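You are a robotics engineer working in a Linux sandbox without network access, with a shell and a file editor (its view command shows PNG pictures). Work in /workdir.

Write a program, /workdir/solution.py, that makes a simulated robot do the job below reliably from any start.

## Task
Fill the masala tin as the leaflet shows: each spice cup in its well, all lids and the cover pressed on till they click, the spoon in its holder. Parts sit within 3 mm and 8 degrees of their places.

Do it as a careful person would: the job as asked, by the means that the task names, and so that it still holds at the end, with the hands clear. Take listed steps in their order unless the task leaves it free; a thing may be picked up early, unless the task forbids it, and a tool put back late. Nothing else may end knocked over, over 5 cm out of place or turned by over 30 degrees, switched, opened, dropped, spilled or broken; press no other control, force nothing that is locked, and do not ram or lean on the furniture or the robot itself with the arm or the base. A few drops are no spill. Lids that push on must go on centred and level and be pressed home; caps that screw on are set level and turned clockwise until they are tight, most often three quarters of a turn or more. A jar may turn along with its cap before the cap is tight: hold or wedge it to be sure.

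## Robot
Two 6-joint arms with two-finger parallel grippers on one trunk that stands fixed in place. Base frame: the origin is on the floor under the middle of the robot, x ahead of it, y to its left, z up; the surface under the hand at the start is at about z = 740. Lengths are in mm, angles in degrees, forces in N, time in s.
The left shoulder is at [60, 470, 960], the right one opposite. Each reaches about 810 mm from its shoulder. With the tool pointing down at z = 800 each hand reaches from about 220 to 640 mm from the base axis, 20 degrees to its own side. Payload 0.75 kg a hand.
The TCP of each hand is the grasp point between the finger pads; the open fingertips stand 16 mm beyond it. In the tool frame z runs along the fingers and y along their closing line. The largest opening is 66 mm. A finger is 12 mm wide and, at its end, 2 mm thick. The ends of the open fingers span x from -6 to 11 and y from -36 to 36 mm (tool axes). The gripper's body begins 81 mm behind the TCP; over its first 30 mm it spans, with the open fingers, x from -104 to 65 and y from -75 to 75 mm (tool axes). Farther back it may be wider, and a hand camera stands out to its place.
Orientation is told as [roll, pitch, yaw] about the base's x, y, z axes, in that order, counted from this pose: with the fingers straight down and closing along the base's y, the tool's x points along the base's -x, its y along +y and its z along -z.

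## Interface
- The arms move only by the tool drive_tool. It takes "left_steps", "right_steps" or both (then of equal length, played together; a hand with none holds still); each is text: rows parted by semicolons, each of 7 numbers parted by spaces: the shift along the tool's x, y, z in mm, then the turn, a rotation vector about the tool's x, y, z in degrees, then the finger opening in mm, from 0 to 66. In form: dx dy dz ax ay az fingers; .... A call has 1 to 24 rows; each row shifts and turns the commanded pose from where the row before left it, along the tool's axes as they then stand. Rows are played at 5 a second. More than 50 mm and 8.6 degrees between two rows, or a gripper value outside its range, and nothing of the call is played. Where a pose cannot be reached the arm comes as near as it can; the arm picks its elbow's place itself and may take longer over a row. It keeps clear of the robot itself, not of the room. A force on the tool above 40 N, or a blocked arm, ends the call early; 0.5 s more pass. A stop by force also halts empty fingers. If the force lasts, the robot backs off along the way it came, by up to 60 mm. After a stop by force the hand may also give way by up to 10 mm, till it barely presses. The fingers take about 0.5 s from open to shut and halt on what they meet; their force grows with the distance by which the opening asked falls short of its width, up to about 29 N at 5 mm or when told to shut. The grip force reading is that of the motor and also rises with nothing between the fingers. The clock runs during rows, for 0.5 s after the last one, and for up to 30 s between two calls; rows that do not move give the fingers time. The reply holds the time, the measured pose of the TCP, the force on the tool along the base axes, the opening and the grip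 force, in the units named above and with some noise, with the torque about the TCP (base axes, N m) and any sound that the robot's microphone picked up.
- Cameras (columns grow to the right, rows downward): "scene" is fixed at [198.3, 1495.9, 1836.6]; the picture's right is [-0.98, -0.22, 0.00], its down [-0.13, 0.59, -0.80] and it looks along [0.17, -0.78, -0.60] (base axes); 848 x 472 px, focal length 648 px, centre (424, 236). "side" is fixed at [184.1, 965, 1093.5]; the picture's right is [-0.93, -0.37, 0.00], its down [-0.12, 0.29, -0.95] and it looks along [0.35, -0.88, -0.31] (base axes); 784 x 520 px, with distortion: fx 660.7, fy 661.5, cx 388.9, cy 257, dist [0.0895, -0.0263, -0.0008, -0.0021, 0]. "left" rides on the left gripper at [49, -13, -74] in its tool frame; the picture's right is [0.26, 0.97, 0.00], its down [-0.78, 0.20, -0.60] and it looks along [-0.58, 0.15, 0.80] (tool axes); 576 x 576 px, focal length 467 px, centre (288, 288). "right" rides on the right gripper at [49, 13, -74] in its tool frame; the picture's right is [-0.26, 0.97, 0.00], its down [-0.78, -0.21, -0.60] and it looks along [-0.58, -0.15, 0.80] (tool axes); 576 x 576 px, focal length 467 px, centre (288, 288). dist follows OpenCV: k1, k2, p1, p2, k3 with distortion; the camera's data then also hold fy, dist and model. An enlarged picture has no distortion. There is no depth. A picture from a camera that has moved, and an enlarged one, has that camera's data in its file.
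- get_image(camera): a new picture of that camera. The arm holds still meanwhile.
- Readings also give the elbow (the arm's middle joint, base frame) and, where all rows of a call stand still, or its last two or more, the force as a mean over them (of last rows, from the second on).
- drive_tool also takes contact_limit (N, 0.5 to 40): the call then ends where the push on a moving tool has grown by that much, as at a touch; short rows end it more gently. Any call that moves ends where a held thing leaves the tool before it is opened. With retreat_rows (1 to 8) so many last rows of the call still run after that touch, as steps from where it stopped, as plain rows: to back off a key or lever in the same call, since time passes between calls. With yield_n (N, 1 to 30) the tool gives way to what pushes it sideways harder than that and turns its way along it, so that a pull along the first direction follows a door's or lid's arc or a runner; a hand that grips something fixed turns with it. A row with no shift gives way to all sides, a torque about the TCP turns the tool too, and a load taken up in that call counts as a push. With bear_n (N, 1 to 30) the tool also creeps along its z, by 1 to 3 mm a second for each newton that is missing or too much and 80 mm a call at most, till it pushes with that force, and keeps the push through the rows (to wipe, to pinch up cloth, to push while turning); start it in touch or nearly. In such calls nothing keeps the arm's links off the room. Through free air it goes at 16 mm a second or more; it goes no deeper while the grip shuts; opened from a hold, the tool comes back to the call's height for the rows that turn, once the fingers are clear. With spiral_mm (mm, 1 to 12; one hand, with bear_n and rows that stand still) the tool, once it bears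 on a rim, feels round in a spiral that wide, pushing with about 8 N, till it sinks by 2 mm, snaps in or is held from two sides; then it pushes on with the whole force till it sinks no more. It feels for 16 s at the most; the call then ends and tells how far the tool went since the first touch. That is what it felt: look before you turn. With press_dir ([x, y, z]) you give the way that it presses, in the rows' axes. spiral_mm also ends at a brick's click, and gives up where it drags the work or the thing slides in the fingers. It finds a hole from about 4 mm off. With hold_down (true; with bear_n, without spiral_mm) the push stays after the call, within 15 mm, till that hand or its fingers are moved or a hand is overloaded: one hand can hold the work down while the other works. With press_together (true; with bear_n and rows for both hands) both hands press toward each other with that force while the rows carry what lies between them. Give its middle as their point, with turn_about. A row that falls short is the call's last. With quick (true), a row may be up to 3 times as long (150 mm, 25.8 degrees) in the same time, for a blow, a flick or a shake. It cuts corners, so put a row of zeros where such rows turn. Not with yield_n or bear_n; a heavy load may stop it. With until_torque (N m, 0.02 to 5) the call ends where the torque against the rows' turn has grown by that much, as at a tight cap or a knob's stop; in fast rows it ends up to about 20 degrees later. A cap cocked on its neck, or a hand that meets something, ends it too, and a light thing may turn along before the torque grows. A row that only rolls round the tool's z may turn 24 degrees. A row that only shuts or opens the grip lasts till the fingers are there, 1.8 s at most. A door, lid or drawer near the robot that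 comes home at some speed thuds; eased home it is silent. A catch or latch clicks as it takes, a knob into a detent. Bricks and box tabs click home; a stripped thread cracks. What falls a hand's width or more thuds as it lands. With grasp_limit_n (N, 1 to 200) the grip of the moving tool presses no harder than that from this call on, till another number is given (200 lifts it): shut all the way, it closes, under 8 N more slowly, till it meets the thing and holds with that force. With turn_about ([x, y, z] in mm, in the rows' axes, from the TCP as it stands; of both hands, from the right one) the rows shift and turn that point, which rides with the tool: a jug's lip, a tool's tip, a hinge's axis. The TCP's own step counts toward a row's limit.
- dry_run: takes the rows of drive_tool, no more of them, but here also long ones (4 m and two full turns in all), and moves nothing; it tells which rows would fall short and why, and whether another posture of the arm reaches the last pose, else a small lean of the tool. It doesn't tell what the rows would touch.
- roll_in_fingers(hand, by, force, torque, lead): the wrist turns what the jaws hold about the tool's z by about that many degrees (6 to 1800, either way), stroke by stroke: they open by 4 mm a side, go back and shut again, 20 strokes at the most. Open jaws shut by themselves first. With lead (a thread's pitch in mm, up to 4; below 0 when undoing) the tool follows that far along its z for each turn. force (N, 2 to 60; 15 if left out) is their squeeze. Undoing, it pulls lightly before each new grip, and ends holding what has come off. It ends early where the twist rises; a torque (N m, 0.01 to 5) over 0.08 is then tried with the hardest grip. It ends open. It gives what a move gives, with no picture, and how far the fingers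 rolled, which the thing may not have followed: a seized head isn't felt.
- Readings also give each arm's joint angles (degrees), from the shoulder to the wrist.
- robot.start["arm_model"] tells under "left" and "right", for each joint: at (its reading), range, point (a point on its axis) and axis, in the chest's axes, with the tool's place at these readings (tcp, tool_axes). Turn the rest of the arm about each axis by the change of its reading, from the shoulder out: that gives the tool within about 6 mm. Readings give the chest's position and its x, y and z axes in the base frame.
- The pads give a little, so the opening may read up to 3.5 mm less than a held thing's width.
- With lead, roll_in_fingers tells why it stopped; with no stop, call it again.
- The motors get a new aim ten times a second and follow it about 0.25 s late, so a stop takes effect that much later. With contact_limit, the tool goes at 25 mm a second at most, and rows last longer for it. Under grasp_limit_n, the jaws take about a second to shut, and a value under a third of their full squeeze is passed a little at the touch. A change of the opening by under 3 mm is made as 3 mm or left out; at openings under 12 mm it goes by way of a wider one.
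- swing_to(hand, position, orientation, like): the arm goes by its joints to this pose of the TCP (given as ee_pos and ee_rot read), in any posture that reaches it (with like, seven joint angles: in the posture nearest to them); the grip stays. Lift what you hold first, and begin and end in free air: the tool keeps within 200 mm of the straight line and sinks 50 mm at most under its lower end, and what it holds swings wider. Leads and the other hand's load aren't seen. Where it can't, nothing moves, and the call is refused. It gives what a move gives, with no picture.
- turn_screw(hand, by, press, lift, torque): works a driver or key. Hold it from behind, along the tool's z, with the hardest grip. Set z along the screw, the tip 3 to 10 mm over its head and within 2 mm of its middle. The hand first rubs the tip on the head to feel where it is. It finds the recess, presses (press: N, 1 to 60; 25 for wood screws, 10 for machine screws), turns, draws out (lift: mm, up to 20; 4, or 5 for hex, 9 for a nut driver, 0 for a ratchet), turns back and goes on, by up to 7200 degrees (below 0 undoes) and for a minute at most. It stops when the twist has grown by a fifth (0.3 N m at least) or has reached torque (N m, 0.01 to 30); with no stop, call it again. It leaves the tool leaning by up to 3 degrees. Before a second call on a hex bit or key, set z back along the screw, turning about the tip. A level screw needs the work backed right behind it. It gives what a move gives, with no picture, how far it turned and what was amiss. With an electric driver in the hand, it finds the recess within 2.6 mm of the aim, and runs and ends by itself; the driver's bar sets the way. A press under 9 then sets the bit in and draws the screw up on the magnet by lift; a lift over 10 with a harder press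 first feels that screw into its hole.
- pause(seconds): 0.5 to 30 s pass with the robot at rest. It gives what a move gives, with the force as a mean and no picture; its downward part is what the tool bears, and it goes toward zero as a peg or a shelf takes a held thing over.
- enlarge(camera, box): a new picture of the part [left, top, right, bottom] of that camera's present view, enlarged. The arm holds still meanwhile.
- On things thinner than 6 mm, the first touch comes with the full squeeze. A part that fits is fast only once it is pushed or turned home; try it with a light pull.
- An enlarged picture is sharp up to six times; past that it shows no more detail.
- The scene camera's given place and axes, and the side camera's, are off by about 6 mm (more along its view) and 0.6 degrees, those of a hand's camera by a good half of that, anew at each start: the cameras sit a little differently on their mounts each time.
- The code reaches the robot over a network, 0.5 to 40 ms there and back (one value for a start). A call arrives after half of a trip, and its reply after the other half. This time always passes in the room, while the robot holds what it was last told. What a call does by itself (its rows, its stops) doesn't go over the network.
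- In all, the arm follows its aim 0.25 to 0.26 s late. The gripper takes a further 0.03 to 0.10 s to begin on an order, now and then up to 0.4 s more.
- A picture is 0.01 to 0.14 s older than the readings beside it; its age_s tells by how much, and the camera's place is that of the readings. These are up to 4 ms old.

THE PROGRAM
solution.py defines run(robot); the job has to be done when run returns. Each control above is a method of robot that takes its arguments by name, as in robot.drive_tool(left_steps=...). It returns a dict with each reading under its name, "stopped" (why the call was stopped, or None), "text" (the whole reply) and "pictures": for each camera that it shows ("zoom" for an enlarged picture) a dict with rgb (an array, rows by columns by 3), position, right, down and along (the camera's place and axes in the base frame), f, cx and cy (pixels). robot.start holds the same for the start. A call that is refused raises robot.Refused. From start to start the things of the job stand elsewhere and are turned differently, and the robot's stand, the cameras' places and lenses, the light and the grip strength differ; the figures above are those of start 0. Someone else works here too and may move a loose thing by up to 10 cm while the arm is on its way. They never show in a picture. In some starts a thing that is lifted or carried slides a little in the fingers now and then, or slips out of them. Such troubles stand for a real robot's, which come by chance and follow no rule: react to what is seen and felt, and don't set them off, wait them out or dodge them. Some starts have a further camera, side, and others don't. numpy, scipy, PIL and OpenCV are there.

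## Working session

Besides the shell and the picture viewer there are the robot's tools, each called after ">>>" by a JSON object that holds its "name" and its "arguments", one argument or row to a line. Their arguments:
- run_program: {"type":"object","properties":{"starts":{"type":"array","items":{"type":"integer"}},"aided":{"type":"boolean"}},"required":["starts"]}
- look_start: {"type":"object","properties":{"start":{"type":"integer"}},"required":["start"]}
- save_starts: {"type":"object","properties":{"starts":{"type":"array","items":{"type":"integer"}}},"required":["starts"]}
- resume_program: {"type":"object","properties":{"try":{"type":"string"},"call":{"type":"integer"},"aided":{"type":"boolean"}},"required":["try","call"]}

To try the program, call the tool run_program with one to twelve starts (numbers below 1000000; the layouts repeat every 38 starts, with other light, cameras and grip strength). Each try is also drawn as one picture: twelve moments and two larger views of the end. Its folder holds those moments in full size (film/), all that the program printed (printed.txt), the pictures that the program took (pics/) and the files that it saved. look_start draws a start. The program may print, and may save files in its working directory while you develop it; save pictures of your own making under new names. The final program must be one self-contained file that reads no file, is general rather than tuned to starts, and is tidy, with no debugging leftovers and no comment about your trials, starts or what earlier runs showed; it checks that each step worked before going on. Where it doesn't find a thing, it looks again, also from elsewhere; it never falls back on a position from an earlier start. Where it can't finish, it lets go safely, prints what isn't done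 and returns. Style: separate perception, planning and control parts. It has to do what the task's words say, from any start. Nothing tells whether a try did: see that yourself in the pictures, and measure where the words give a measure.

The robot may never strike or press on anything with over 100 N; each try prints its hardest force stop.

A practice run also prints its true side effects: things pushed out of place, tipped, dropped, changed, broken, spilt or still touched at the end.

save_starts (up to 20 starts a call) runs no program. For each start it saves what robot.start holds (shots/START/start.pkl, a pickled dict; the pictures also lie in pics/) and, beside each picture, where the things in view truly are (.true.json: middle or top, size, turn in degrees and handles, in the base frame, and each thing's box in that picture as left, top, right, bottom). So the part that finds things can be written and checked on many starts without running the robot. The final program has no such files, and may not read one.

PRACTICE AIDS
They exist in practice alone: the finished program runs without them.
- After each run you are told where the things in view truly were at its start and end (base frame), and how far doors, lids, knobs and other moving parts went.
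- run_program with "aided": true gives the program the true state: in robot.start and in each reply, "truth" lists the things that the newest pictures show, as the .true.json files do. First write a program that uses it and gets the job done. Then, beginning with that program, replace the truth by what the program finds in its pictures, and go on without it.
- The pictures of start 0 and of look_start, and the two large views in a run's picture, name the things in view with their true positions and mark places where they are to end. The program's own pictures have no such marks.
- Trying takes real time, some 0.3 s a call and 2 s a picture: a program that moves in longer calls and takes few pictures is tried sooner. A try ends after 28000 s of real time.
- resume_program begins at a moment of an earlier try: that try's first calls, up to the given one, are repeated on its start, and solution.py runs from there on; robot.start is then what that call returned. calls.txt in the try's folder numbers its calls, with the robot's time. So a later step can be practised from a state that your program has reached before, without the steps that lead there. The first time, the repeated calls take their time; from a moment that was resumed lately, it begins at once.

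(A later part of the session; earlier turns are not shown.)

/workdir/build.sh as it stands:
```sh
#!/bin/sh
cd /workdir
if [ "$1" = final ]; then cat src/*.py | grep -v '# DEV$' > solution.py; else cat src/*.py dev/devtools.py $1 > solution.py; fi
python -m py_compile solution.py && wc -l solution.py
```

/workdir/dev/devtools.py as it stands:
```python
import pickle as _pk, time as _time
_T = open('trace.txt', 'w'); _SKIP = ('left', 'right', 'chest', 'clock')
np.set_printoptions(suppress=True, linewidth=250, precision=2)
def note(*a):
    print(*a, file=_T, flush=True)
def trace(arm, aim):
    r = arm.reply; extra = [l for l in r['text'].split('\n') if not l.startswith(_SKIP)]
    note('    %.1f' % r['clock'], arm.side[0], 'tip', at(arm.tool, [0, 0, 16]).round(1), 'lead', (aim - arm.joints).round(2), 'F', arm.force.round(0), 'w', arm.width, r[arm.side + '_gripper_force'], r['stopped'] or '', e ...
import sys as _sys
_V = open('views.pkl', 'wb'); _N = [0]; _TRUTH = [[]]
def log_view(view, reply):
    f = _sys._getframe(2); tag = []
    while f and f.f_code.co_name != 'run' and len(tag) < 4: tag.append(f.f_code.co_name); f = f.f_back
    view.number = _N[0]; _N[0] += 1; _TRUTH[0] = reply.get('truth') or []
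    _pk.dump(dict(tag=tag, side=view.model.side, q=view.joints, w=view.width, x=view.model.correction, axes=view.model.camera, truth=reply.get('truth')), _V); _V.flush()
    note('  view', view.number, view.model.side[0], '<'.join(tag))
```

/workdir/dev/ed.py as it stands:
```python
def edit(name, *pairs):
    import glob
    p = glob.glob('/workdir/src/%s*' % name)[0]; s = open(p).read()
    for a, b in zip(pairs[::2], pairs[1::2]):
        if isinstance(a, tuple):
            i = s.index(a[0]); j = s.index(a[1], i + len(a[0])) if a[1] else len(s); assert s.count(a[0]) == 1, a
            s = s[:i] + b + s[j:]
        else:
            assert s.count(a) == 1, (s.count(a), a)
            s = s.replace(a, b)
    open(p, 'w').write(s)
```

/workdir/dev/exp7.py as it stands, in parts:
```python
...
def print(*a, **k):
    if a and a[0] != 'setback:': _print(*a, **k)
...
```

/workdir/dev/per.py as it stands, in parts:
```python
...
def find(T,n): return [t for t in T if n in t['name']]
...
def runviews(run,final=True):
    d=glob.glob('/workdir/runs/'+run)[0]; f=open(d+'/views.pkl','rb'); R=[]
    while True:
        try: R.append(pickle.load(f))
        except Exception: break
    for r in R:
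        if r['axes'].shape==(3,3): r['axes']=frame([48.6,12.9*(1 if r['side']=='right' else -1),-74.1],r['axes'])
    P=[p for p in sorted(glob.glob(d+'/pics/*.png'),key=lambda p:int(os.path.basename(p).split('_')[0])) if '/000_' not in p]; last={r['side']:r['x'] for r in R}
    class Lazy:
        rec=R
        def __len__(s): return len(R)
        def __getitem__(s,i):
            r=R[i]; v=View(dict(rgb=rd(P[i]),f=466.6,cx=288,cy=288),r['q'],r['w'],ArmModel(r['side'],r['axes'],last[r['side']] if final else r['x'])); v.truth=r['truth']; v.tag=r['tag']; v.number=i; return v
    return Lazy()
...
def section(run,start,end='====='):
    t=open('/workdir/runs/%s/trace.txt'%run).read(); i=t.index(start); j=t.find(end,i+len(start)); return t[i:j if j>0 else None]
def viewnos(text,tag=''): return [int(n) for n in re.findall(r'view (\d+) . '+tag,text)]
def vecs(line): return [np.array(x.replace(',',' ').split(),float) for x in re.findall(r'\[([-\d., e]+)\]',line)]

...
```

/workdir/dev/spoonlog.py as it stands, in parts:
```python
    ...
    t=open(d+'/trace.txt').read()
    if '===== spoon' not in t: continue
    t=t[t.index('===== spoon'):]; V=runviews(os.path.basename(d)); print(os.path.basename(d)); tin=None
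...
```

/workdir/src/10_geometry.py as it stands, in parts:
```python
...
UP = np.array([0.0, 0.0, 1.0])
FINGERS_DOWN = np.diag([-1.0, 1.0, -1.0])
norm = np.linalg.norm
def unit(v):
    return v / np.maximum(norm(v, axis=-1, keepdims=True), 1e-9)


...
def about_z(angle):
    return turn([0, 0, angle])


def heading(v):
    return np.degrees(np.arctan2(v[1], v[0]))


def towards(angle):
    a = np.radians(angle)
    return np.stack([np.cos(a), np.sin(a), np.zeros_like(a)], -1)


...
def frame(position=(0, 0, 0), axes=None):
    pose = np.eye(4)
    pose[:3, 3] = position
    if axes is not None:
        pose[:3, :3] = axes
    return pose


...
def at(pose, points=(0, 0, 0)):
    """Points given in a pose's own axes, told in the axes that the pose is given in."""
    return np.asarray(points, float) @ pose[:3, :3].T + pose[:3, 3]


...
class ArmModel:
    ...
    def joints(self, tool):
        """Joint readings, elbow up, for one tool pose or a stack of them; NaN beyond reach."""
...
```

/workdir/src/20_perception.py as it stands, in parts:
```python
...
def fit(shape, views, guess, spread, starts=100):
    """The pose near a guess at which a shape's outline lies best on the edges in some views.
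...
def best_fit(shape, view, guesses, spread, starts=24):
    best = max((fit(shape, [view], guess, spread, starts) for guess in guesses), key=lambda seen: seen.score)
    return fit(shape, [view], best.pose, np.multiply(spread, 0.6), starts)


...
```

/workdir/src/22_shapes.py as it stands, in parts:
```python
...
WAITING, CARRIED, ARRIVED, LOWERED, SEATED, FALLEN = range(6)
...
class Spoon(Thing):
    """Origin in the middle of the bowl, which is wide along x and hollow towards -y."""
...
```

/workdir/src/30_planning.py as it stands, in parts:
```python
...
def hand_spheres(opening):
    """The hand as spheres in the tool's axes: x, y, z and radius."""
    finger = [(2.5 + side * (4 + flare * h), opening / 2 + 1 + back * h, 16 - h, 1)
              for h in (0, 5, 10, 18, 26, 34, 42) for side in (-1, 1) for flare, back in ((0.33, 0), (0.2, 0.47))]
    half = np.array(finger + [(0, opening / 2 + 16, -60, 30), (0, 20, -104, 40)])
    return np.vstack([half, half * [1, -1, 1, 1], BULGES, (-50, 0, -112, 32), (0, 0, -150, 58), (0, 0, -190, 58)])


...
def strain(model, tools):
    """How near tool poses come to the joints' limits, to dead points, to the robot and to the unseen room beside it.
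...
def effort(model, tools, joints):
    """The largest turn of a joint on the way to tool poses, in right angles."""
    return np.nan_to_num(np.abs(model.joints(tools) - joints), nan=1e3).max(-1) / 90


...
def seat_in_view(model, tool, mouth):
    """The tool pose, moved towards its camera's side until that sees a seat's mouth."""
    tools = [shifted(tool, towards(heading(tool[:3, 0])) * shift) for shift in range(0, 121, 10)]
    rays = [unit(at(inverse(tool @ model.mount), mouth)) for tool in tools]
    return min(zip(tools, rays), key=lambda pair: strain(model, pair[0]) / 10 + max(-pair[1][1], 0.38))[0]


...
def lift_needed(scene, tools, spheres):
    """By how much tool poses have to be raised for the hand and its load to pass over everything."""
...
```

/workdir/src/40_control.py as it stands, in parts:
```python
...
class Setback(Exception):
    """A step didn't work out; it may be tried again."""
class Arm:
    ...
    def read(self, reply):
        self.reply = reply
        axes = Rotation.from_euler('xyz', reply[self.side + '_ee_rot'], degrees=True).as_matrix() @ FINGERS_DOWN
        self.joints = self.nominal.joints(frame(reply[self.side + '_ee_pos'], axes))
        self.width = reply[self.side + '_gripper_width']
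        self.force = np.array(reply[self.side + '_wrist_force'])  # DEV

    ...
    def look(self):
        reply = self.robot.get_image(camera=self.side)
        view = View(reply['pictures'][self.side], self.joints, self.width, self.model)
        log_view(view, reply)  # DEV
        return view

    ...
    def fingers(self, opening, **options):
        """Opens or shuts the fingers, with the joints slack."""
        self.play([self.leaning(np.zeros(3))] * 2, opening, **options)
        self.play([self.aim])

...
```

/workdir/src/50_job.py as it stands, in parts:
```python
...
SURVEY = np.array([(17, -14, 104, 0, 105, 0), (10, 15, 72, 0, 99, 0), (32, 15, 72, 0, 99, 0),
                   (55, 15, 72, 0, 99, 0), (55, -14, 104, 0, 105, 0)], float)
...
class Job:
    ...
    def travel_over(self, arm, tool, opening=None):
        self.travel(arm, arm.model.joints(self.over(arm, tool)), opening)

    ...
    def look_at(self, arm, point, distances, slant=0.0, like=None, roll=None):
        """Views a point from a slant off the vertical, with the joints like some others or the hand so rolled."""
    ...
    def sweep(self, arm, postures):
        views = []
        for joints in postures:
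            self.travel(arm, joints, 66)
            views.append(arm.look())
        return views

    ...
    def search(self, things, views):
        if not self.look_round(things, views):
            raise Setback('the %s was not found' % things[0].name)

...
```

View /workdir/dev/v/z.png

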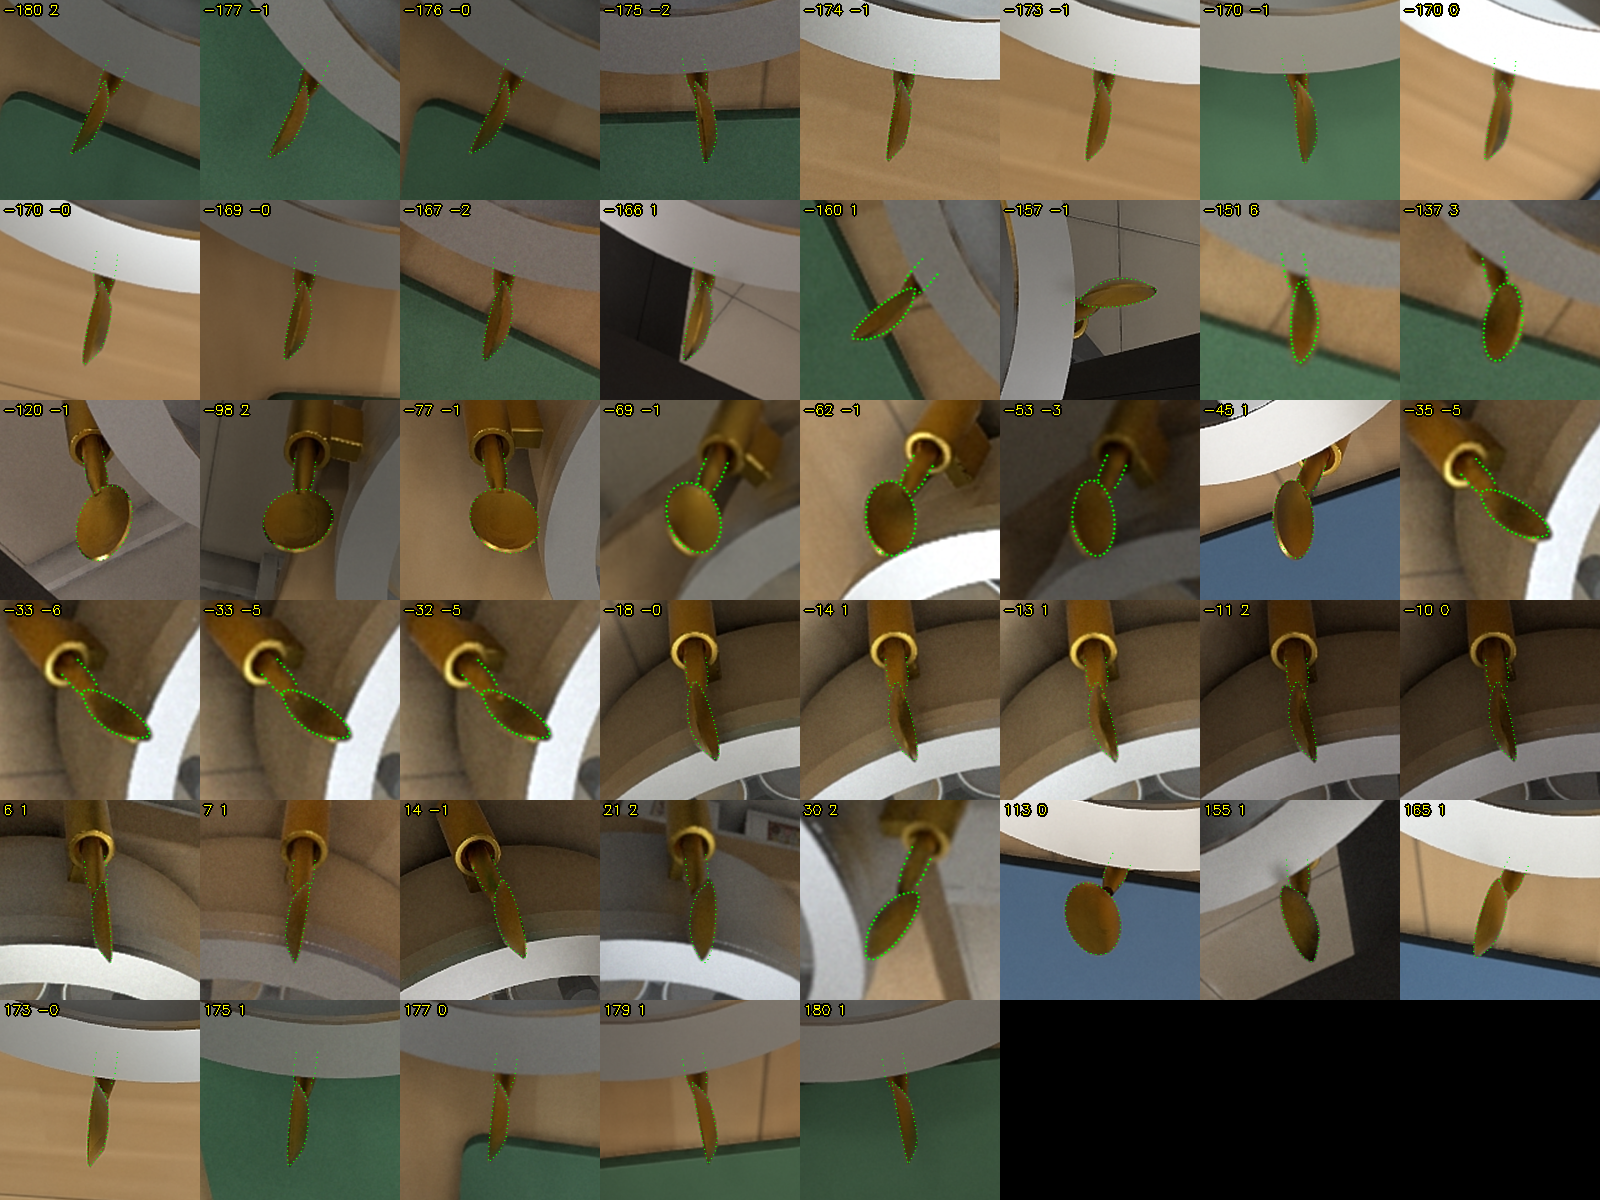

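```bash
cd /workdir/dev && cat > t.py <<'E'
from per import *
import per
per.note=lambda *a:None
pos=[];neg=[]
rng=np.random.default_rng(0)
for d in sorted(sum((glob.glob('/workdir/runs/'+p) for p in ('02[79]_*','03[023]_*')),[])):
    t=open(d+'/trace.txt').read()
    if '===== spoon' not in t: continue
    i=t.index('===== spoon'); V=runviews(os.path.basename(d),final=False); n0=viewnos(t[:i])[-1]; t0=t[:i]; t=t[i:]
    s=Spoon(); s.state=SEATED
    l=[l for l in t0.split('\n') if l.startswith('  tin ')][-1]; tin=frame(vecs(l)[0],about_z(float(l.split()[-2])))
    v=V[n0]; seen=best_fit(s.outline,v,[frame(at(tin,(116,0,71.8)),a) for a in s.attitudes],s.spread)
    if seen.share>.45: neg.append(round(seen.support,2))
    m=re.search(r'sunk(?s:.*?)view (\d+)',t); n=int(m[1]); v=V[n]
    l=[l for l in t[m.end():].split('\n') if l.startswith('  tin ')][0]; tin=frame(vecs(l)[0],about_z(float(l.split()[-2])))
    seen=best_fit(s.outline,v,[frame(at(tin,(116,0,71.8)),a) for a in s.attitudes],s.spread)
    near=fit(s.outline,[v],tin@frame((116,0,71.8)),(2,2,2,1,1,8),60)
    sp=[s for s in find(V.rec[n]['truth'],'spoon') if 'yaw' in s]
    e=lambda x:round((heading(x.pose[:3,0])-sp[0]['yaw']+180)%360-180) if sp else None
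    pos.append((round(seen.support,2),e(seen),round(near.support,2),e(near)))
    for a in (25,-25):
        seen=best_fit(s.outline,v,[frame(at(tin,116*towards(a)+UP*71.8),b) for b in s.attitudes],s.spread)
        if seen.share>.45: neg.append(round(seen.support,2))
print(*sorted(neg)[::-1][:30],len(neg))
for p in sorted(pos): print(*p,end=' | ')
E
python t.py
```

```text
0.4 0.38 0.37 0.36 0.34 0.34 0.33 0.32 0.31 0.31 0.31 0.3 0.29 0.29 0.29 0.27 0.26 0.26 0.25 0.24 0.24 0.23 0.23 0.23 0.23 0.21 0.21 0.2 0.2 0.2 141
0.36 -10 0.2 2 | 0.42 -9 0.39 -5 | 0.43 4 0.45 3 | 0.43 17 0.08 -21 | 0.45 2 0.39 -1 | 0.46 25 0.1 0 | 0.47 -1 0.48 -1 | 0.52 -1 0.52 -1 | 0.53 -2 0.51 -1 | 0.53 -1 0.54 -1 | 0.53 1 0.52 -1 | 0.54 1 0.51 1 | 0.55 0 0.54 -1 | 0.55 0 0.54 0 | 0.56 -2 0.56 -2 | 0.56 0 0.56 0 | 0.56 1 0.53 1 | 0.56 1 0.55 1 | 0.57 0 0.54 0 | 0.57 0 0.56 0 | 0.57 1 0.56 1 | 0.58 -1 0.58 -1 | 0.58 -1 0.58 -1 | 0.58 0 0.57 0 | 0.58 0 0.57 1 | 0.58 0 0.57 1 | 0.58 1 0.52 1 | 0.59 -1 0.58 -1 | 0.59 -1 0.59 -1 | 0.59 0 0.59 0 | 0.59 0 0.59 0 | 0.59 0 0.59 0 | 0.59 0 0.59 0 | 0.59 1 0.54 -3 | 0.59 1 0.58 1 | 0.59 7 0.57 1 | 0.6 -1 0.6 -1 | 0.6 0 0.45 -9 | 0.6 0 0.59 0 | 0.6 1 0.57 -3 | 0.6 1 0.58 1 | 0.6 2 0.6 2 | 0.6 4 0.57 1 | 0.61 2 0.58 2 | 0.62 -1 0.59 -2 | 0.62 -1 0.62 -1 | 0.63 0 0.62 0 | 0.63 1 0.23 -40 | 0.64 1 0.63 2 | 0.66 1 0.66 1 | 0.67 -180 0.6 -3 | 0.67 1 0.65 1 | 0.68 0 0.65 -1 | 0.7 -2 0.25 -51 | 
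```

```bash
cd /workdir/dev && cat > t.py <<'E'
from ed import edit
edit('30',
('def viewpoints(','def seat_in_view('),'''def viewpoint(arm, scene, target, distances, slant=0.0, edge_on=(0, 0, 0), like=None, roll=None):
    """The tool pose from which the hand's camera sees a point well clear of the fingers.

    As far as may be, it looks from a slant off the vertical and edge on to the plane with a given normal,
    with the joints like some others or with the hand rolled as told.
    """
    model = arm.model
    ray = model.mount[:3, :3] @ unit(np.array([0, -0.19, 1]))
    angles = list(itertools.product(range(-48, 49, 8), range(-24, 25, 12), range(0, 360, 15)))
    turns = np.tile(frame(target), (len(angles), 1, 1))
    turns[:, :3, :3] = Rotation.from_euler('yxz', angles, degrees=True).as_matrix() @ FINGERS_DOWN
    tools = np.vstack([turns @ frame(-at(model.mount) - ray * distance) for distance in distances])
    tools = tools[np.isfinite(strain(model, tools))]
    if not len(tools):
        return None
    rays = tools[:, :3, :3] @ ray
    costs = ((np.degrees(np.arccos(-rays[:, 2])) - slant) / 30) ** 2 + 6 * (rays @ edge_on) ** 2
    costs += 0.2 * strain(model, tools) + lift_needed(scene, tools, hand_spheres(66))
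    costs += norm(tools[:, :3, 3] - target, axis=1) / 500
    if roll is None:
        costs += 0.4 * effort(model, tools, arm.joints if like is None else like)
    else:
        costs += np.abs(model.joints(tools)[:, 5] - roll) / 40
    return tools[np.argmin(costs)]


''')
edit('50',
('    def look_at(','''    @staticmethod
    def look_past_load'''),'''    def look_at(self, arm, point, distances, **wishes):
        tool = viewpoint(arm, self.scene, point, distances, **wishes)
        if tool is None:
            raise Setback('there is no place to look from')
        self.travel_over(arm, tool, 66)
        return arm.look()

''',
('''        slant = 45 if isinstance(thing, Spoon) else 20''','''            if thing in self.tin.contents:
                self.check_tin'''),'''        seated, views = thing.state == SEATED, []
        again = thing.close if seated else (330, 380)
        edge_on = thing.pose[:3, 1] * (seated and isinstance(thing, Spoon))  # that shows best how it is turned
        for distances, wishes in ((thing.close, {'like': like, 'edge_on': edge_on}),
                                  (again, {'roll': 0}), (again, {'roll': 100})):
            view = self.look_at(arm, at(thing.pose, UP * thing.above / 2), distances, slant=thing.slant, **wishes)
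''',
'(thing.state != SEATED and self.scene.find','(not seated and self.scene.find',
'(330, 380), 25, roll=roll) for roll in (-100, 100)] + self.sweep(arm, SURVEY)','(330, 380), slant=25, roll=roll) for roll in (-100, 100)]\n        views += self.sweep(arm, SURVEY)',
'thing.close, 28, roll','thing.close, slant=28, roll')
edit('22','''    close = (170, 200, 240, 300)  # distances for a close look
''','''    close, slant = (170, 200, 240, 300), 20  # distances and angle off the vertical for a close look
''',
'''    least_support = 0.53
''','''    slant = 45
''',
'''    opaque = [handle, bowl]

''','''    opaque = [handle, bowl]

    @property
    def least_support(self):
        return 0.48 if self.state == SEATED else 0.53

''')
E
python t.py; cd ..; ./build.sh; cat src/*.py | grep -v '# DEV$' | awk 'length>120'; grep -n "look_at(" src/50_job.py
```

```text
1920 solution.py
54:    def look_at(self, arm, point, distances, **wishes):
96:            view = self.look_at(arm, at(thing.pose, UP * thing.above / 2), distances, slant=thing.slant, **wishes)
111:        views = [self.look_at(arm, spot, (330, 380), slant=25, roll=roll) for roll in (-100, 100)]
117:            views += [self.look_at(arm, before[0], thing.close, slant=28, roll=roll) for roll in rolls]
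136:            view = self.look_at(arm, at(self.tin.pose, offsets.pop(0) + UP * 40), (300, 350))
144:            view = self.look_at(arm, at(before, UP * 40), (230, 280, 330), roll=roll)
```

>>> {"name": "run_program", "arguments": {
  "starts": [240,241,242,243,244,245,246,247,248,249,250,251],
  "aided": true
}}

```text
start 240: the program ran to its end; ended at 676 s after 512 calls; force stops 0; side effects: none; picture: runs/034_start240/film.png
truly, at the start (base frame, mm): round spice tin middle [471.0, -84.0, 772.0], turned -91.0 degrees; cardamom cup middle [413.0, 215.0, 766.0], turned -90.0 degrees; turmeric cup middle [282.0, 112.0, 764.0], turned 141.0 degrees; chilli cup middle [409.0, 298.0, 766.0], turned -23.0 degrees; rock salt cup middle [317.0, 337.0, 766.0], turned -99.0 degrees; mustard seed cup middle [413.0, 130.0, 766.0], turned -90.0 degrees; rose petal cup middle [507.0, 403.0, 758.0], turned 145.0 degrees; cumin cup middle [334.0, 206.0, 766.0], turned 22.0 degrees; brass spice spoon middle [581.0, 130.0, 787.0], turned -90.0 degrees; clear cup lid middle [497.0, 215.0, 759.0], turned 90.0 degrees; clear cup lid middle [497.0, 130.0, 759.0], turned 90.0 degrees; clear cup lid middle [718.0, 266.0, 751.0], turned -171.0 degrees; clear cup lid middle [596.0, 211.0, 759.0], turned 28.0 degrees; clear cup lid middle [464.0, -240.0, 758.0], turned 177.0 degrees; clear cup lid middle [365.0, -385.0, 759.0], turned 96.0 degrees; clear cup lid middle [286.0, -333.0, 758.0], turned 92.0 degrees
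truly, at the end (base frame, mm): round spice tin middle [351.0, -41.0, 772.0], turned -92.0 degrees; cardamom cup middle [352.0, -28.0, 762.0], turned -63.0 degrees; turmeric cup middle [381.0, -82.0, 762.0], turned -93.0 degrees; chilli cup middle [413.0, -30.0, 762.0], turned -135.0 degrees; rock salt cup middle [384.0, 25.0, 762.0], turned 137.0 degrees; mustard seed cup middle [322.0, 26.0, 762.0], turned -174.0 degrees; rose petal cup middle [290.0, -25.0, 762.0], turned 90.0 degrees; cumin cup middle [318.0, -80.0, 762.0], turned 20.0 degrees; brass spice spoon middle [348.0, -144.0, 787.0], turned -87.0 degrees; clear cup lid middle [384.0, 25.0, 785.0], turned -42.0 degrees; clear cup lid middle [290.0, -25.0, 785.0], turned 50.0 degrees; clear cup lid middle [352.0, -28.0, 785.0], turned 121.0 degrees; clear cup lid middle [322.0, 26.0, 785.0], turned -120.0 degrees; clear cup lid middle [318.0, -80.0, 785.0], turned 170.0 degrees; clear cup lid middle [381.0, -82.0, 785.0], turned 175.0 degrees; clear cup lid middle [413.0, -30.0, 785.0], turned -107.0 degrees
The tin is filled and closed.

start 241: the program ran to its end; ended at 673 s after 506 calls; force stops 0; side effects: none; picture: runs/034_start241/film.png
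truly, at the start (base frame, mm): round spice tin middle [471.0, -1.0, 772.0], turned -89.0 degrees; cardamom cup middle [450.0, 497.0, 758.0], turned 53.0 degrees; turmeric cup middle [314.0, 168.0, 763.0], turned 115.0 degrees; chilli cup middle [390.0, 315.0, 766.0], turned -16.0 degrees; rock salt cup middle [329.0, 400.0, 766.0], turned -90.0 degrees; mustard seed cup middle [413.0, 230.0, 766.0], turned -90.0 degrees; rose petal cup middle [305.0, 309.0, 766.0], turned 158.0 degrees; cumin cup middle [584.0, 507.0, 758.0], turned 79.0 degrees; brass spice spoon middle [581.0, 230.0, 787.0], turned -90.0 degrees; clear cup lid middle [497.0, 315.0, 759.0], turned 90.0 degrees; clear cup lid middle [498.0, 187.0, 759.0], turned -165.0 degrees; clear cup lid middle [705.0, 389.0, 751.0], turned -14.0 degrees; clear cup lid middle [616.0, 293.0, 759.0], turned -120.0 degrees; clear cup lid middle [310.0, -146.0, 759.0], turned -56.0 degrees; clear cup lid middle [299.0, -270.0, 759.0], turned -174.0 degrees; clear cup lid middle [315.0, -429.0, 755.0], turned -74.0 degrees
truly, at the end (base frame, mm): round spice tin middle [351.0, 11.0, 772.0], turned -90.0 degrees; cardamom cup middle [351.0, 24.0, 762.0], turned -22.0 degrees; turmeric cup middle [382.0, -29.0, 762.0], turned -62.0 degrees; chilli cup middle [413.0, 24.0, 762.0], turned -92.0 degrees; rock salt cup middle [381.0, 78.0, 762.0], turned -171.0 degrees; mustard seed cup middle [320.0, 78.0, 762.0], turned 152.0 degrees; rose petal cup middle [290.0, 23.0, 762.0], turned 153.0 degrees; cumin cup middle [321.0, -28.0, 762.0], turned -16.0 degrees; brass spice spoon middle [352.0, -92.0, 787.0], turned -88.0 degrees; clear cup lid middle [320.0, 78.0, 785.0], turned -1.0 degrees; clear cup lid middle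 [290.0, 23.0, 785.0], turned 166.0 degrees; clear cup lid middle [381.0, 78.0, 785.0], turned 10.0 degrees; clear cup lid middle [351.0, 24.0, 785.0], turned 171.0 degrees; clear cup lid middle [321.0, -28.0, 785.0], turned -88.0 degrees; clear cup lid middle [382.0, -29.0, 785.0], turned 138.0 degrees; clear cup lid middle [413.0, 24.0, 785.0], turned -162.0 degrees
The tin is filled and closed.

start 242: the program ran to its end; ended at 693 s after 516 calls; force stops 0; side effects: none; picture: runs/034_start242/film.png
truly, at the start (base frame, mm): round spice tin middle [497.0, 34.0, 772.0], turned -83.0 degrees; cardamom cup middle [305.0, 454.0, 764.0], turned 12.0 degrees; turmeric cup middle [305.0, 222.0, 766.0], turned -141.0 degrees; chilli cup middle [478.0, 496.0, 758.0], turned -84.0 degrees; rock salt cup middle [329.0, 320.0, 766.0], turned 71.0 degrees; mustard seed cup middle [413.0, 230.0, 766.0], turned -90.0 degrees; rose petal cup middle [394.0, 506.0, 758.0], turned 63.0 degrees; cumin cup middle [584.0, 496.0, 758.0], turned -6.0 degrees; brass spice spoon middle [581.0, 230.0, 787.0], turned -90.0 degrees; clear cup lid middle [416.0, 371.0, 759.0], turned -123.0 degrees; clear cup lid middle [497.0, 230.0, 759.0], turned 90.0 degrees; clear cup lid middle [589.0, 296.0, 759.0], turned -97.0 degrees; clear cup lid middle [733.0, 331.0, 751.0], turned 135.0 degrees; clear cup lid middle [279.0, -186.0, 756.0], turned -47.0 degrees; clear cup lid middle [286.0, -309.0, 758.0], turned -96.0 degrees; clear cup lid middle [288.0, -433.0, 751.0], turned 0.0 degrees
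truly, at the end (base frame, mm): round spice tin middle [351.0, 14.0, 772.0], turned -83.0 degrees; cardamom cup middle [350.0, 27.0, 762.0], turned -9.0 degrees; turmeric cup middle [387.0, -21.0, 762.0], turned -65.0 degrees; chilli cup middle [411.0, 36.0, 762.0], turned 170.0 degrees; rock salt cup middle [373.0, 84.0, 762.0], turned -76.0 degrees; mustard seed cup middle [312.0, 76.0, 762.0], turned 153.0 degrees; rose petal cup middle [289.0, 19.0, 762.0], turned -5.0 degrees; cumin cup middle [326.0, -29.0, 762.0], turned 109.0 degrees; brass spice spoon middle [365.0, -88.0, 787.0], turned -82.0 degrees; clear cup lid middle [373.0, 84.0, 785.0], turned 104.0 degrees; clear cup lid middle [312.0, 76.0, 785.0], turned 40.0 degrees; clear cup lid middle [289.0, 19.0, 785.0], turned -33.0 degrees; clear cup lid middle [350.0, 27.0, 785.0], turned 54.0 degrees; clear cup lid middle [326.0, -29.0, 785.0], turned -159.0 degrees; clear cup lid middle [411.0, 36.0, 785.0], turned 68.0 degrees; clear cup lid middle [387.0, -21.0, 785.0], turned 132.0 degrees
The tin is filled and closed.

start 243: the program ran to its end; ended at 693 s after 529 calls; force stops 0; side effects: none; picture: runs/034_start243/film.png
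truly, at the start (base frame, mm): round spice tin middle [522.0, -14.0, 772.0], turned 6.0 degrees; cardamom cup middle [585.0, 498.0, 758.0], turned 36.0 degrees; turmeric cup middle [297.0, 217.0, 766.0], turned 156.0 degrees; chilli cup middle [493.0, 429.0, 766.0], turned 132.0 degrees; rock salt cup middle [330.0, 305.0, 766.0], turned -150.0 degrees; mustard seed cup middle [413.0, 230.0, 766.0], turned -90.0 degrees; rose petal cup middle [387.0, 495.0, 758.0], turned 57.0 degrees; cumin cup middle [413.0, 314.0, 766.0], turned 101.0 degrees; brass spice spoon middle [581.0, 230.0, 787.0], turned -90.0 degrees; clear cup lid middle [497.0, 315.0, 759.0], turned 90.0 degrees; clear cup lid middle [487.0, 172.0, 756.0], turned 6.0 degrees; clear cup lid middle [581.0, 400.0, 759.0], turned 90.0 degrees; clear cup lid middle [718.0, 296.0, 751.0], turned 92.0 degrees; clear cup lid middle [314.0, -167.0, 759.0], turned 45.0 degrees; clear cup lid middle [295.0, -341.0, 759.0], turned -44.0 degrees; clear cup lid middle [315.0, -439.0, 751.0], turned -58.0 degrees
truly, at the end (base frame, mm): round spice tin middle [360.0, 24.0, 772.0], turned 2.0 degrees; cardamom cup middle [347.0, 24.0, 762.0], turned -80.0 degrees; turmeric cup middle [400.0, 57.0, 762.0], turned 32.0 degrees; chilli cup middle [346.0, 85.0, 762.0], turned -21.0 degrees; rock salt cup middle [293.0, 53.0, 762.0], turned 174.0 degrees; mustard seed cup middle [296.0, -9.0, 762.0], turned -162.0 degrees; rose petal cup middle [349.0, -37.0, 762.0], turned -138.0 degrees; cumin cup middle [402.0, -5.0, 762.0], turned 24.0 degrees; brass spice spoon middle [464.0, 27.0, 787.0], turned 1.0 degrees; clear cup lid middle [347.0, 24.0, 785.0], turned 17.0 degrees; clear cup lid middle [346.0, 85.0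, 785.0], turned 10.0 degrees; clear cup lid middle [296.0, -9.0, 785.0], turned 120.0 degrees; clear cup lid middle [400.0, 57.0, 785.0], turned 113.0 degrees; clear cup lid middle [349.0, -37.0, 785.0], turned 68.0 degrees; clear cup lid middle [293.0, 53.0, 785.0], turned -96.0 degrees; clear cup lid middle [402.0, -5.0, 785.0], turned 82.0 degrees
setback: the lid is no longer under the hand
The tin is filled and closed.

start 244: the program ran to its end; ended at 725 s after 535 calls; force stops 0; side effects: none; picture: runs/034_start244/film.png
truly, at the start (base frame, mm): round spice tin middle [527.0, 0.0, 772.0], turned -101.0 degrees; cardamom cup middle [413.0, 315.0, 766.0], turned -90.0 degrees; turmeric cup middle [297.0, 193.0, 766.0], turned -4.0 degrees; chilli cup middle [449.0, 490.0, 758.0], turned 51.0 degrees; rock salt cup middle [296.0, 464.0, 763.0], turned 8.0 degrees; mustard seed cup middle [413.0, 230.0, 766.0], turned -90.0 degrees; rose petal cup middle [493.0, 393.0, 766.0], turned -11.0 degrees; cumin cup middle [318.0, 356.0, 766.0], turned 136.0 degrees; brass spice spoon middle [581.0, 230.0, 787.0], turned -90.0 degrees; clear cup lid middle [497.0, 315.0, 759.0], turned 90.0 degrees; clear cup lid middle [494.0, 182.0, 759.0], turned 164.0 degrees; clear cup lid middle [581.0, 400.0, 759.0], turned 90.0 degrees; clear cup lid middle [740.0, 341.0, 751.0], turned 5.0 degrees; clear cup lid middle [286.0, -156.0, 758.0], turned -147.0 degrees; clear cup lid middle [348.0, -285.0, 759.0], turned 91.0 degrees; clear cup lid middle [425.0, -429.0, 752.0], turned -12.0 degrees
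truly, at the end (base frame, mm): round spice tin middle [350.0, 16.0, 772.0], turned -98.0 degrees; cardamom cup middle [351.0, 28.0, 762.0], turned -84.0 degrees; turmeric cup middle [375.0, -29.0, 762.0], turned -123.0 degrees; chilli cup middle [412.0, 19.0, 762.0], turned -64.0 degrees; rock salt cup middle [391.0, 77.0, 762.0], turned -158.0 degrees; mustard seed cup middle [330.0, 86.0, 762.0], turned 101.0 degrees; rose petal cup middle [292.0, 37.0, 762.0], turned -70.0 degrees; cumin cup middle [314.0, -19.0, 762.0], turned -158.0 degrees; brass spice spoon middle [335.0, -87.0, 787.0], turned -98.0 degrees; clear cup lid middle [292.0, 37.0, 785.0], turned 72.0 degrees; clear cup lid middle [391.0, 77.0, 785.0], turned 126.0 degrees; clear cup lid middle [330.0, 86.0, 785.0], turned 26.0 degrees; clear cup lid middle [412.0, 19.0, 785.0], turned -11.0 degrees; clear cup lid middle [351.0, 28.0, 785.0], turned 140.0 degrees; clear cup lid middle [375.0, -29.0, 785.0], turned 167.0 degrees; clear cup lid middle [314.0, -19.0, 785.0], turned -19.0 degrees
The tin is filled and closed.

start 245: the program ran to its end; ended at 665 s after 518 calls; force stops 0; side effects: none; picture: runs/034_start245/film.png
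truly, at the start (base frame, mm): round spice tin middle [455.0, -84.0, 772.0], turned -106.0 degrees; cardamom cup middle [496.0, 216.0, 766.0], turned -55.0 degrees; turmeric cup middle [329.0, 130.0, 766.0], turned -90.0 degrees; chilli cup middle [393.0, 378.0, 758.0], turned -127.0 degrees; rock salt cup middle [300.0, 374.0, 758.0], turned 171.0 degrees; mustard seed cup middle [413.0, 130.0, 766.0], turned -90.0 degrees; rose petal cup middle [329.0, 215.0, 766.0], turned -90.0 degrees; cumin cup middle [413.0, 300.0, 766.0], turned -90.0 degrees; brass spice spoon middle [581.0, 130.0, 787.0], turned -90.0 degrees; clear cup lid middle [522.0, 388.0, 751.0], turned 76.0 degrees; clear cup lid middle [497.0, 130.0, 759.0], turned 90.0 degrees; clear cup lid middle [628.0, 316.0, 757.0], turned 178.0 degrees; clear cup lid middle [614.0, 210.0, 759.0], turned 155.0 degrees; clear cup lid middle [329.0, -290.0, 759.0], turned 90.0 degrees; clear cup lid middle [545.0, -533.0, 751.0], turned 104.0 degrees; clear cup lid middle [306.0, -457.0, 759.0], turned 87.0 degrees
truly, at the end (base frame, mm): round spice tin middle [348.0, -35.0, 772.0], turned -105.0 degrees; cardamom cup middle [351.0, -23.0, 762.0], turned -112.0 degrees; turmeric cup middle [367.0, -83.0, 762.0], turned 93.0 degrees; chilli cup middle [411.0, -39.0, 762.0], turned 109.0 degrees; rock salt cup middle [394.0, 20.0, 762.0], turned 32.0 degrees; mustard seed cup middle [335.0, 36.0, 762.0], turned 175.0 degrees; rose petal cup middle [292.0, -6.0, 762.0], turned -147.0 degrees; cumin cup middle [308.0, -66.0, 762.0], turned -127.0 degrees; brass spice spoon middle [321.0, -135.0, 787.0], turned -104.0 degrees; clear cup lid middle [292.0, -6.0, 785.0], turned 73.0 degrees; clear cup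 lid middle [394.0, 20.0, 785.0], turned 79.0 degrees; clear cup lid middle [351.0, -23.0, 785.0], turned 100.0 degrees; clear cup lid middle [335.0, 36.0, 785.0], turned 112.0 degrees; clear cup lid middle [367.0, -83.0, 785.0], turned 154.0 degrees; clear cup lid middle [308.0, -66.0, 785.0], turned 106.0 degrees; clear cup lid middle [411.0, -39.0, 785.0], turned -135.0 degrees
The tin is filled and closed.

start 246: the program ran to its end; ended at 657 s after 502 calls; force stops 0; side effects: none; picture: runs/034_start246/film.png
truly, at the start (base frame, mm): round spice tin middle [486.0, -24.0, 772.0], turned -85.0 degrees; cardamom cup middle [468.0, 349.0, 766.0], turned 39.0 degrees; turmeric cup middle [318.0, 141.0, 766.0], turned 15.0 degrees; chilli cup middle [490.0, 457.0, 758.0], turned 28.0 degrees; rock salt cup middle [329.0, 350.0, 766.0], turned -90.0 degrees; mustard seed cup middle [413.0, 180.0, 766.0], turned -90.0 degrees; rose petal cup middle [366.0, 252.0, 766.0], turned 87.0 degrees; cumin cup middle [376.0, 458.0, 758.0], turned 3.0 degrees; brass spice spoon middle [581.0, 180.0, 787.0], turned -90.0 degrees; clear cup lid middle [497.0, 265.0, 759.0], turned 90.0 degrees; clear cup lid middle [488.0, 160.0, 759.0], turned -85.0 degrees; clear cup lid middle [581.0, 350.0, 759.0], turned 90.0 degrees; clear cup lid middle [698.0, 236.0, 751.0], turned -28.0 degrees; clear cup lid middle [319.0, -190.0, 757.0], turned -32.0 degrees; clear cup lid middle [323.0, -329.0, 759.0], turned 90.0 degrees; clear cup lid middle [311.0, -431.0, 759.0], turned 163.0 degrees
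truly, at the end (base frame, mm): round spice tin middle [351.0, -20.0, 772.0], turned -85.0 degrees; cardamom cup middle [350.0, -7.0, 762.0], turned 38.0 degrees; turmeric cup middle [385.0, -57.0, 762.0], turned 73.0 degrees; chilli cup middle [411.0, -1.0, 762.0], turned -58.0 degrees; rock salt cup middle [375.0, 49.0, 762.0], turned 140.0 degrees; mustard seed cup middle [315.0, 43.0, 762.0], turned 151.0 degrees; rose petal cup middle [289.0, -13.0, 762.0], turned 52.0 degrees; cumin cup middle [324.0, -64.0, 762.0], turned 5.0 degrees; brass spice spoon middle [360.0, -122.0, 787.0], turned -84.0 degrees; clear cup lid middle [289.0, -13.0, 785.0], turned 67.0 degrees; clear cup lid middle [375.0, 49.0, 785.0], turned 165.0 degrees; clear cup lid middle [315.0, 43.0, 785.0], turned 15.0 degrees; clear cup lid middle [350.0, -7.0, 785.0], turned -92.0 degrees; clear cup lid middle [324.0, -64.0, 785.0], turned -49.0 degrees; clear cup lid middle [385.0, -57.0, 785.0], turned 172.0 degrees; clear cup lid middle [411.0, -1.0, 785.0], turned -38.0 degrees
The tin is filled and closed.

start 247: the program ran to its end; ended at 671 s after 514 calls; force stops 0; side effects: none; picture: runs/034_start247/film.png
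truly, at the start (base frame, mm): round spice tin middle [463.0, 22.0, 772.0], turned -161.0 degrees; cardamom cup middle [413.0, 315.0, 766.0], turned -90.0 degrees; turmeric cup middle [297.0, 215.0, 766.0], turned 107.0 degrees; chilli cup middle [363.0, 409.0, 766.0], turned -89.0 degrees; rock salt cup middle [305.0, 491.0, 758.0], turned 25.0 degrees; mustard seed cup middle [413.0, 230.0, 766.0], turned -90.0 degrees; rose petal cup middle [329.0, 325.0, 766.0], turned -19.0 degrees; cumin cup middle [398.0, 501.0, 758.0], turned 31.0 degrees; brass spice spoon middle [581.0, 230.0, 787.0], turned -90.0 degrees; clear cup lid middle [497.0, 315.0, 759.0], turned 90.0 degrees; clear cup lid middle [497.0, 230.0, 759.0], turned 90.0 degrees; clear cup lid middle [699.0, 375.0, 751.0], turned 137.0 degrees; clear cup lid middle [581.0, 315.0, 759.0], turned 90.0 degrees; clear cup lid middle [328.0, -161.0, 759.0], turned -64.0 degrees; clear cup lid middle [331.0, -277.0, 759.0], turned 91.0 degrees; clear cup lid middle [287.0, -401.0, 757.0], turned 67.0 degrees
truly, at the end (base frame, mm): round spice tin middle [338.0, 20.0, 772.0], turned -161.0 degrees; cardamom cup middle [350.0, 23.0, 762.0], turned -83.0 degrees; turmeric cup middle [310.0, -22.0, 762.0], turned 91.0 degrees; chilli cup middle [371.0, -33.0, 762.0], turned 27.0 degrees; rock salt cup middle [410.0, 12.0, 762.0], turned 161.0 degrees; mustard seed cup middle [391.0, 71.0, 762.0], turned -56.0 degrees; rose petal cup middle [329.0, 82.0, 762.0], turned -70.0 degrees; cumin cup middle [289.0, 35.0, 762.0], turned -27.0 degrees; brass spice spoon middle [240.0, -15.0, 787.0], turned -161.0 degrees; clear cup lid middle [391.0, 71.0, 785.0], turned 29.0 degrees; clear cup lid middle [350.0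, 23.0, 785.0], turned 35.0 degrees; clear cup lid middle [410.0, 12.0, 785.0], turned 116.0 degrees; clear cup lid middle [329.0, 82.0, 785.0], turned -25.0 degrees; clear cup lid middle [310.0, -22.0, 785.0], turned -83.0 degrees; clear cup lid middle [371.0, -33.0, 785.0], turned 166.0 degrees; clear cup lid middle [289.0, 35.0, 785.0], turned 20.0 degrees
The tin is filled and closed.

start 248: the program ran to its end; ended at 679 s after 521 calls; force stops 0; side effects: none; picture: runs/034_start248/film.png
truly, at the start (base frame, mm): round spice tin middle [515.0, -6.0, 772.0], turned -7.0 degrees; cardamom cup middle [463.0, 265.0, 766.0], turned -90.0 degrees; turmeric cup middle [379.0, 180.0, 766.0], turned -90.0 degrees; chilli cup middle [637.0, 451.0, 758.0], turned -101.0 degrees; rock salt cup middle [379.0, 350.0, 766.0], turned -90.0 degrees; mustard seed cup middle [463.0, 180.0, 766.0], turned -90.0 degrees; rose petal cup middle [379.0, 265.0, 766.0], turned -90.0 degrees; cumin cup middle [505.0, 342.0, 766.0], turned -1.0 degrees; brass spice spoon middle [631.0, 180.0, 787.0], turned -90.0 degrees; clear cup lid middle [381.0, 439.0, 751.0], turned -173.0 degrees; clear cup lid middle [547.0, 180.0, 759.0], turned 90.0 degrees; clear cup lid middle [656.0, 350.0, 759.0], turned -178.0 degrees; clear cup lid middle [631.0, 265.0, 759.0], turned 90.0 degrees; clear cup lid middle [404.0, -191.0, 758.0], turned -152.0 degrees; clear cup lid middle [379.0, -325.0, 759.0], turned 90.0 degrees; clear cup lid middle [336.0, -413.0, 758.0], turned -90.0 degrees
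truly, at the end (base frame, mm): round spice tin middle [408.0, 26.0, 772.0], turned -6.0 degrees; cardamom cup middle [395.0, 27.0, 762.0], turned -109.0 degrees; turmeric cup middle [452.0, 52.0, 762.0], turned -149.0 degrees; chilli cup middle [402.0, 88.0, 762.0], turned 77.0 degrees; rock salt cup middle [346.0, 63.0, 762.0], turned -177.0 degrees; mustard seed cup middle [339.0, 2.0, 762.0], turned -164.0 degrees; rose petal cup middle [389.0, -34.0, 762.0], turned 6.0 degrees; cumin cup middle [445.0, -8.0, 762.0], turned 93.0 degrees; brass spice spoon middle [511.0, 15.0, 787.0], turned -7.0 degrees; clear cup lid middle [395.0, 27.0, 785.0], turned -161.0 degrees; clear cup lid middle [346.0, 63.0, 785.0], turned 18.0 degrees; clear cup lid middle [339.0, 2.0, 785.0], turned -137.0 degrees; clear cup lid middle [402.0, 88.0, 785.0], turned 32.0 degrees; clear cup lid middle [389.0, -34.0, 785.0], turned -165.0 degrees; clear cup lid middle [445.0, -8.0, 785.0], turned -173.0 degrees; clear cup lid middle [452.0, 52.0, 785.0], turned 95.0 degrees
The tin is filled and closed.

start 249: the program ran to its end; ended at 710 s after 533 calls; force stops 0; side effects: none; picture: runs/034_start249/film.png
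truly, at the start (base frame, mm): round spice tin middle [521.0, -118.0, 772.0], turned 5.0 degrees; cardamom cup middle [484.0, 330.0, 766.0], turned -137.0 degrees; turmeric cup middle [282.0, 71.0, 763.0], turned -29.0 degrees; chilli cup middle [589.0, 397.0, 758.0], turned 107.0 degrees; rock salt cup middle [321.0, 383.0, 758.0], turned 112.0 degrees; mustard seed cup middle [384.0, 113.0, 766.0], turned 19.0 degrees; rose petal cup middle [352.0, 193.0, 766.0], turned 84.0 degrees; cumin cup middle [324.0, 291.0, 766.0], turned 112.0 degrees; brass spice spoon middle [581.0, 130.0, 787.0], turned -90.0 degrees; clear cup lid middle [497.0, 215.0, 759.0], turned 90.0 degrees; clear cup lid middle [497.0, 130.0, 759.0], turned 90.0 degrees; clear cup lid middle [581.0, 300.0, 759.0], turned 90.0 degrees; clear cup lid middle [672.0, 219.0, 751.0], turned 123.0 degrees; clear cup lid middle [320.0, -255.0, 759.0], turned 128.0 degrees; clear cup lid middle [284.0, -369.0, 757.0], turned 17.0 degrees; clear cup lid middle [313.0, -512.0, 757.0], turned 35.0 degrees
truly, at the end (base frame, mm): round spice tin middle [364.0, -29.0, 772.0], turned 4.0 degrees; cardamom cup middle [351.0, -31.0, 762.0], turned -113.0 degrees; turmeric cup middle [401.0, 5.0, 762.0], turned -159.0 degrees; chilli cup middle [346.0, 31.0, 762.0], turned 17.0 degrees; rock salt cup middle [296.0, -4.0, 762.0], turned 77.0 degrees; mustard seed cup middle [299.0, -64.0, 762.0], turned -20.0 degrees; rose petal cup middle [355.0, -91.0, 762.0], turned -82.0 degrees; cumin cup middle [406.0, -57.0, 762.0], turned -147.0 degrees; brass spice spoon middle [467.0, -21.0, 787.0], turned 3.0 degrees; clear cup lid middle [351.0, -31.0, 785.0], turned 87.0 degrees; clear cup lid middle [296.0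, -4.0, 785.0], turned 38.0 degrees; clear cup lid middle [346.0, 31.0, 785.0], turned 8.0 degrees; clear cup lid middle [299.0, -64.0, 785.0], turned -17.0 degrees; clear cup lid middle [406.0, -57.0, 785.0], turned -171.0 degrees; clear cup lid middle [401.0, 5.0, 785.0], turned -159.0 degrees; clear cup lid middle [355.0, -91.0, 785.0], turned 55.0 degrees
The tin is filled and closed.

start 250: the program ran to its end; ended at 666 s after 508 calls; force stops 0; side effects: none; picture: runs/034_start250/film.png
truly, at the start (base frame, mm): round spice tin middle [433.0, 16.0, 772.0], turned 93.0 degrees; cardamom cup middle [513.0, 496.0, 758.0], turned -128.0 degrees; turmeric cup middle [295.0, 217.0, 766.0], turned -103.0 degrees; chilli cup middle [497.0, 400.0, 766.0], turned -90.0 degrees; rock salt cup middle [303.0, 465.0, 762.0], turned 164.0 degrees; mustard seed cup middle [401.0, 186.0, 766.0], turned 11.0 degrees; rose petal cup middle [318.0, 363.0, 766.0], turned 165.0 degrees; cumin cup middle [399.0, 432.0, 766.0], turned -22.0 degrees; brass spice spoon middle [581.0, 230.0, 787.0], turned -90.0 degrees; clear cup lid middle [438.0, 310.0, 759.0], turned -94.0 degrees; clear cup lid middle [497.0, 230.0, 759.0], turned 90.0 degrees; clear cup lid middle [604.0, 423.0, 759.0], turned 152.0 degrees; clear cup lid middle [726.0, 291.0, 751.0], turned -9.0 degrees; clear cup lid middle [298.0, -149.0, 759.0], turned 88.0 degrees; clear cup lid middle [285.0, -257.0, 758.0], turned -47.0 degrees; clear cup lid middle [344.0, -429.0, 752.0], turned -47.0 degrees
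truly, at the end (base frame, mm): round spice tin middle [350.0, 30.0, 772.0], turned 94.0 degrees; cardamom cup middle [352.0, 16.0, 762.0], turned 112.0 degrees; turmeric cup middle [317.0, 67.0, 762.0], turned -159.0 degrees; chilli cup middle [290.0, 13.0, 762.0], turned -155.0 degrees; rock salt cup middle [325.0, -38.0, 762.0], turned 179.0 degrees; mustard seed cup middle [386.0, -33.0, 762.0], turned 126.0 degrees; rose petal cup middle [413.0, 22.0, 762.0], turned 3.0 degrees; cumin cup middle [378.0, 72.0, 762.0], turned -177.0 degrees; brass spice spoon middle [342.0, 133.0, 787.0], turned 94.0 degrees; clear cup lid middle [317.0, 67.0, 785.0], turned -146.0 degrees; clear cup lid middle [352.0, 16.0, 785.0], turned 35.0 degrees; clear cup lid middle [378.0, 72.0, 785.0], turned 29.0 degrees; clear cup lid middle [290.0, 13.0, 785.0], turned -153.0 degrees; clear cup lid middle [325.0, -38.0, 785.0], turned 106.0 degrees; clear cup lid middle [413.0, 22.0, 785.0], turned 126.0 degrees; clear cup lid middle [386.0, -33.0, 785.0], turned 74.0 degrees
The tin is filled and closed.

start 251: the program ran to its end; ended at 682 s after 513 calls; force stops 0; side effects: none; picture: runs/034_start251/film.png
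truly, at the start (base frame, mm): round spice tin middle [467.0, -7.0, 772.0], turned -169.0 degrees; cardamom cup middle [539.0, 506.0, 758.0], turned 50.0 degrees; turmeric cup middle [304.0, 219.0, 766.0], turned -104.0 degrees; chilli cup middle [483.0, 392.0, 766.0], turned -91.0 degrees; rock salt cup middle [322.0, 431.0, 766.0], turned -99.0 degrees; mustard seed cup middle [395.0, 170.0, 764.0], turned -82.0 degrees; rose petal cup middle [313.0, 311.0, 766.0], turned -91.0 degrees; cumin cup middle [399.0, 394.0, 766.0], turned -91.0 degrees; brass spice spoon middle [563.0, 220.0, 787.0], turned -91.0 degrees; clear cup lid middle [481.0, 307.0, 759.0], turned 89.0 degrees; clear cup lid middle [479.0, 222.0, 759.0], turned 89.0 degrees; clear cup lid middle [567.0, 390.0, 759.0], turned 89.0 degrees; clear cup lid middle [678.0, 336.0, 751.0], turned 75.0 degrees; clear cup lid middle [345.0, -191.0, 759.0], turned 88.0 degrees; clear cup lid middle [315.0, -262.0, 759.0], turned -5.0 degrees; clear cup lid middle [317.0, -402.0, 759.0], turned 97.0 degrees
truly, at the end (base frame, mm): round spice tin middle [338.0, 19.0, 772.0], turned -167.0 degrees; cardamom cup middle [351.0, 22.0, 762.0], turned -73.0 degrees; turmeric cup middle [306.0, -20.0, 762.0], turned -120.0 degrees; chilli cup middle [364.0, -37.0, 762.0], turned 74.0 degrees; rock salt cup middle [409.0, 5.0, 762.0], turned 66.0 degrees; mustard seed cup middle [396.0, 64.0, 762.0], turned -122.0 degrees; rose petal cup middle [337.0, 82.0, 762.0], turned -113.0 degrees; cumin cup middle [291.0, 40.0, 762.0], turned -88.0 degrees; brass spice spoon middle [238.0, -4.0, 787.0], turned -168.0 degrees; clear cup lid middle [351.0, 22.0, 785.0], turned 18.0 degrees; clear cup lid middle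 [396.0, 64.0, 785.0], turned 24.0 degrees; clear cup lid middle [337.0, 82.0, 785.0], turned 70.0 degrees; clear cup lid middle [409.0, 5.0, 785.0], turned 44.0 degrees; clear cup lid middle [306.0, -20.0, 785.0], turned 80.0 degrees; clear cup lid middle [364.0, -37.0, 785.0], turned 70.0 degrees; clear cup lid middle [291.0, 40.0, 785.0], turned 64.0 degrees
setback: the spoon is not home
The tin is filled and closed.
```

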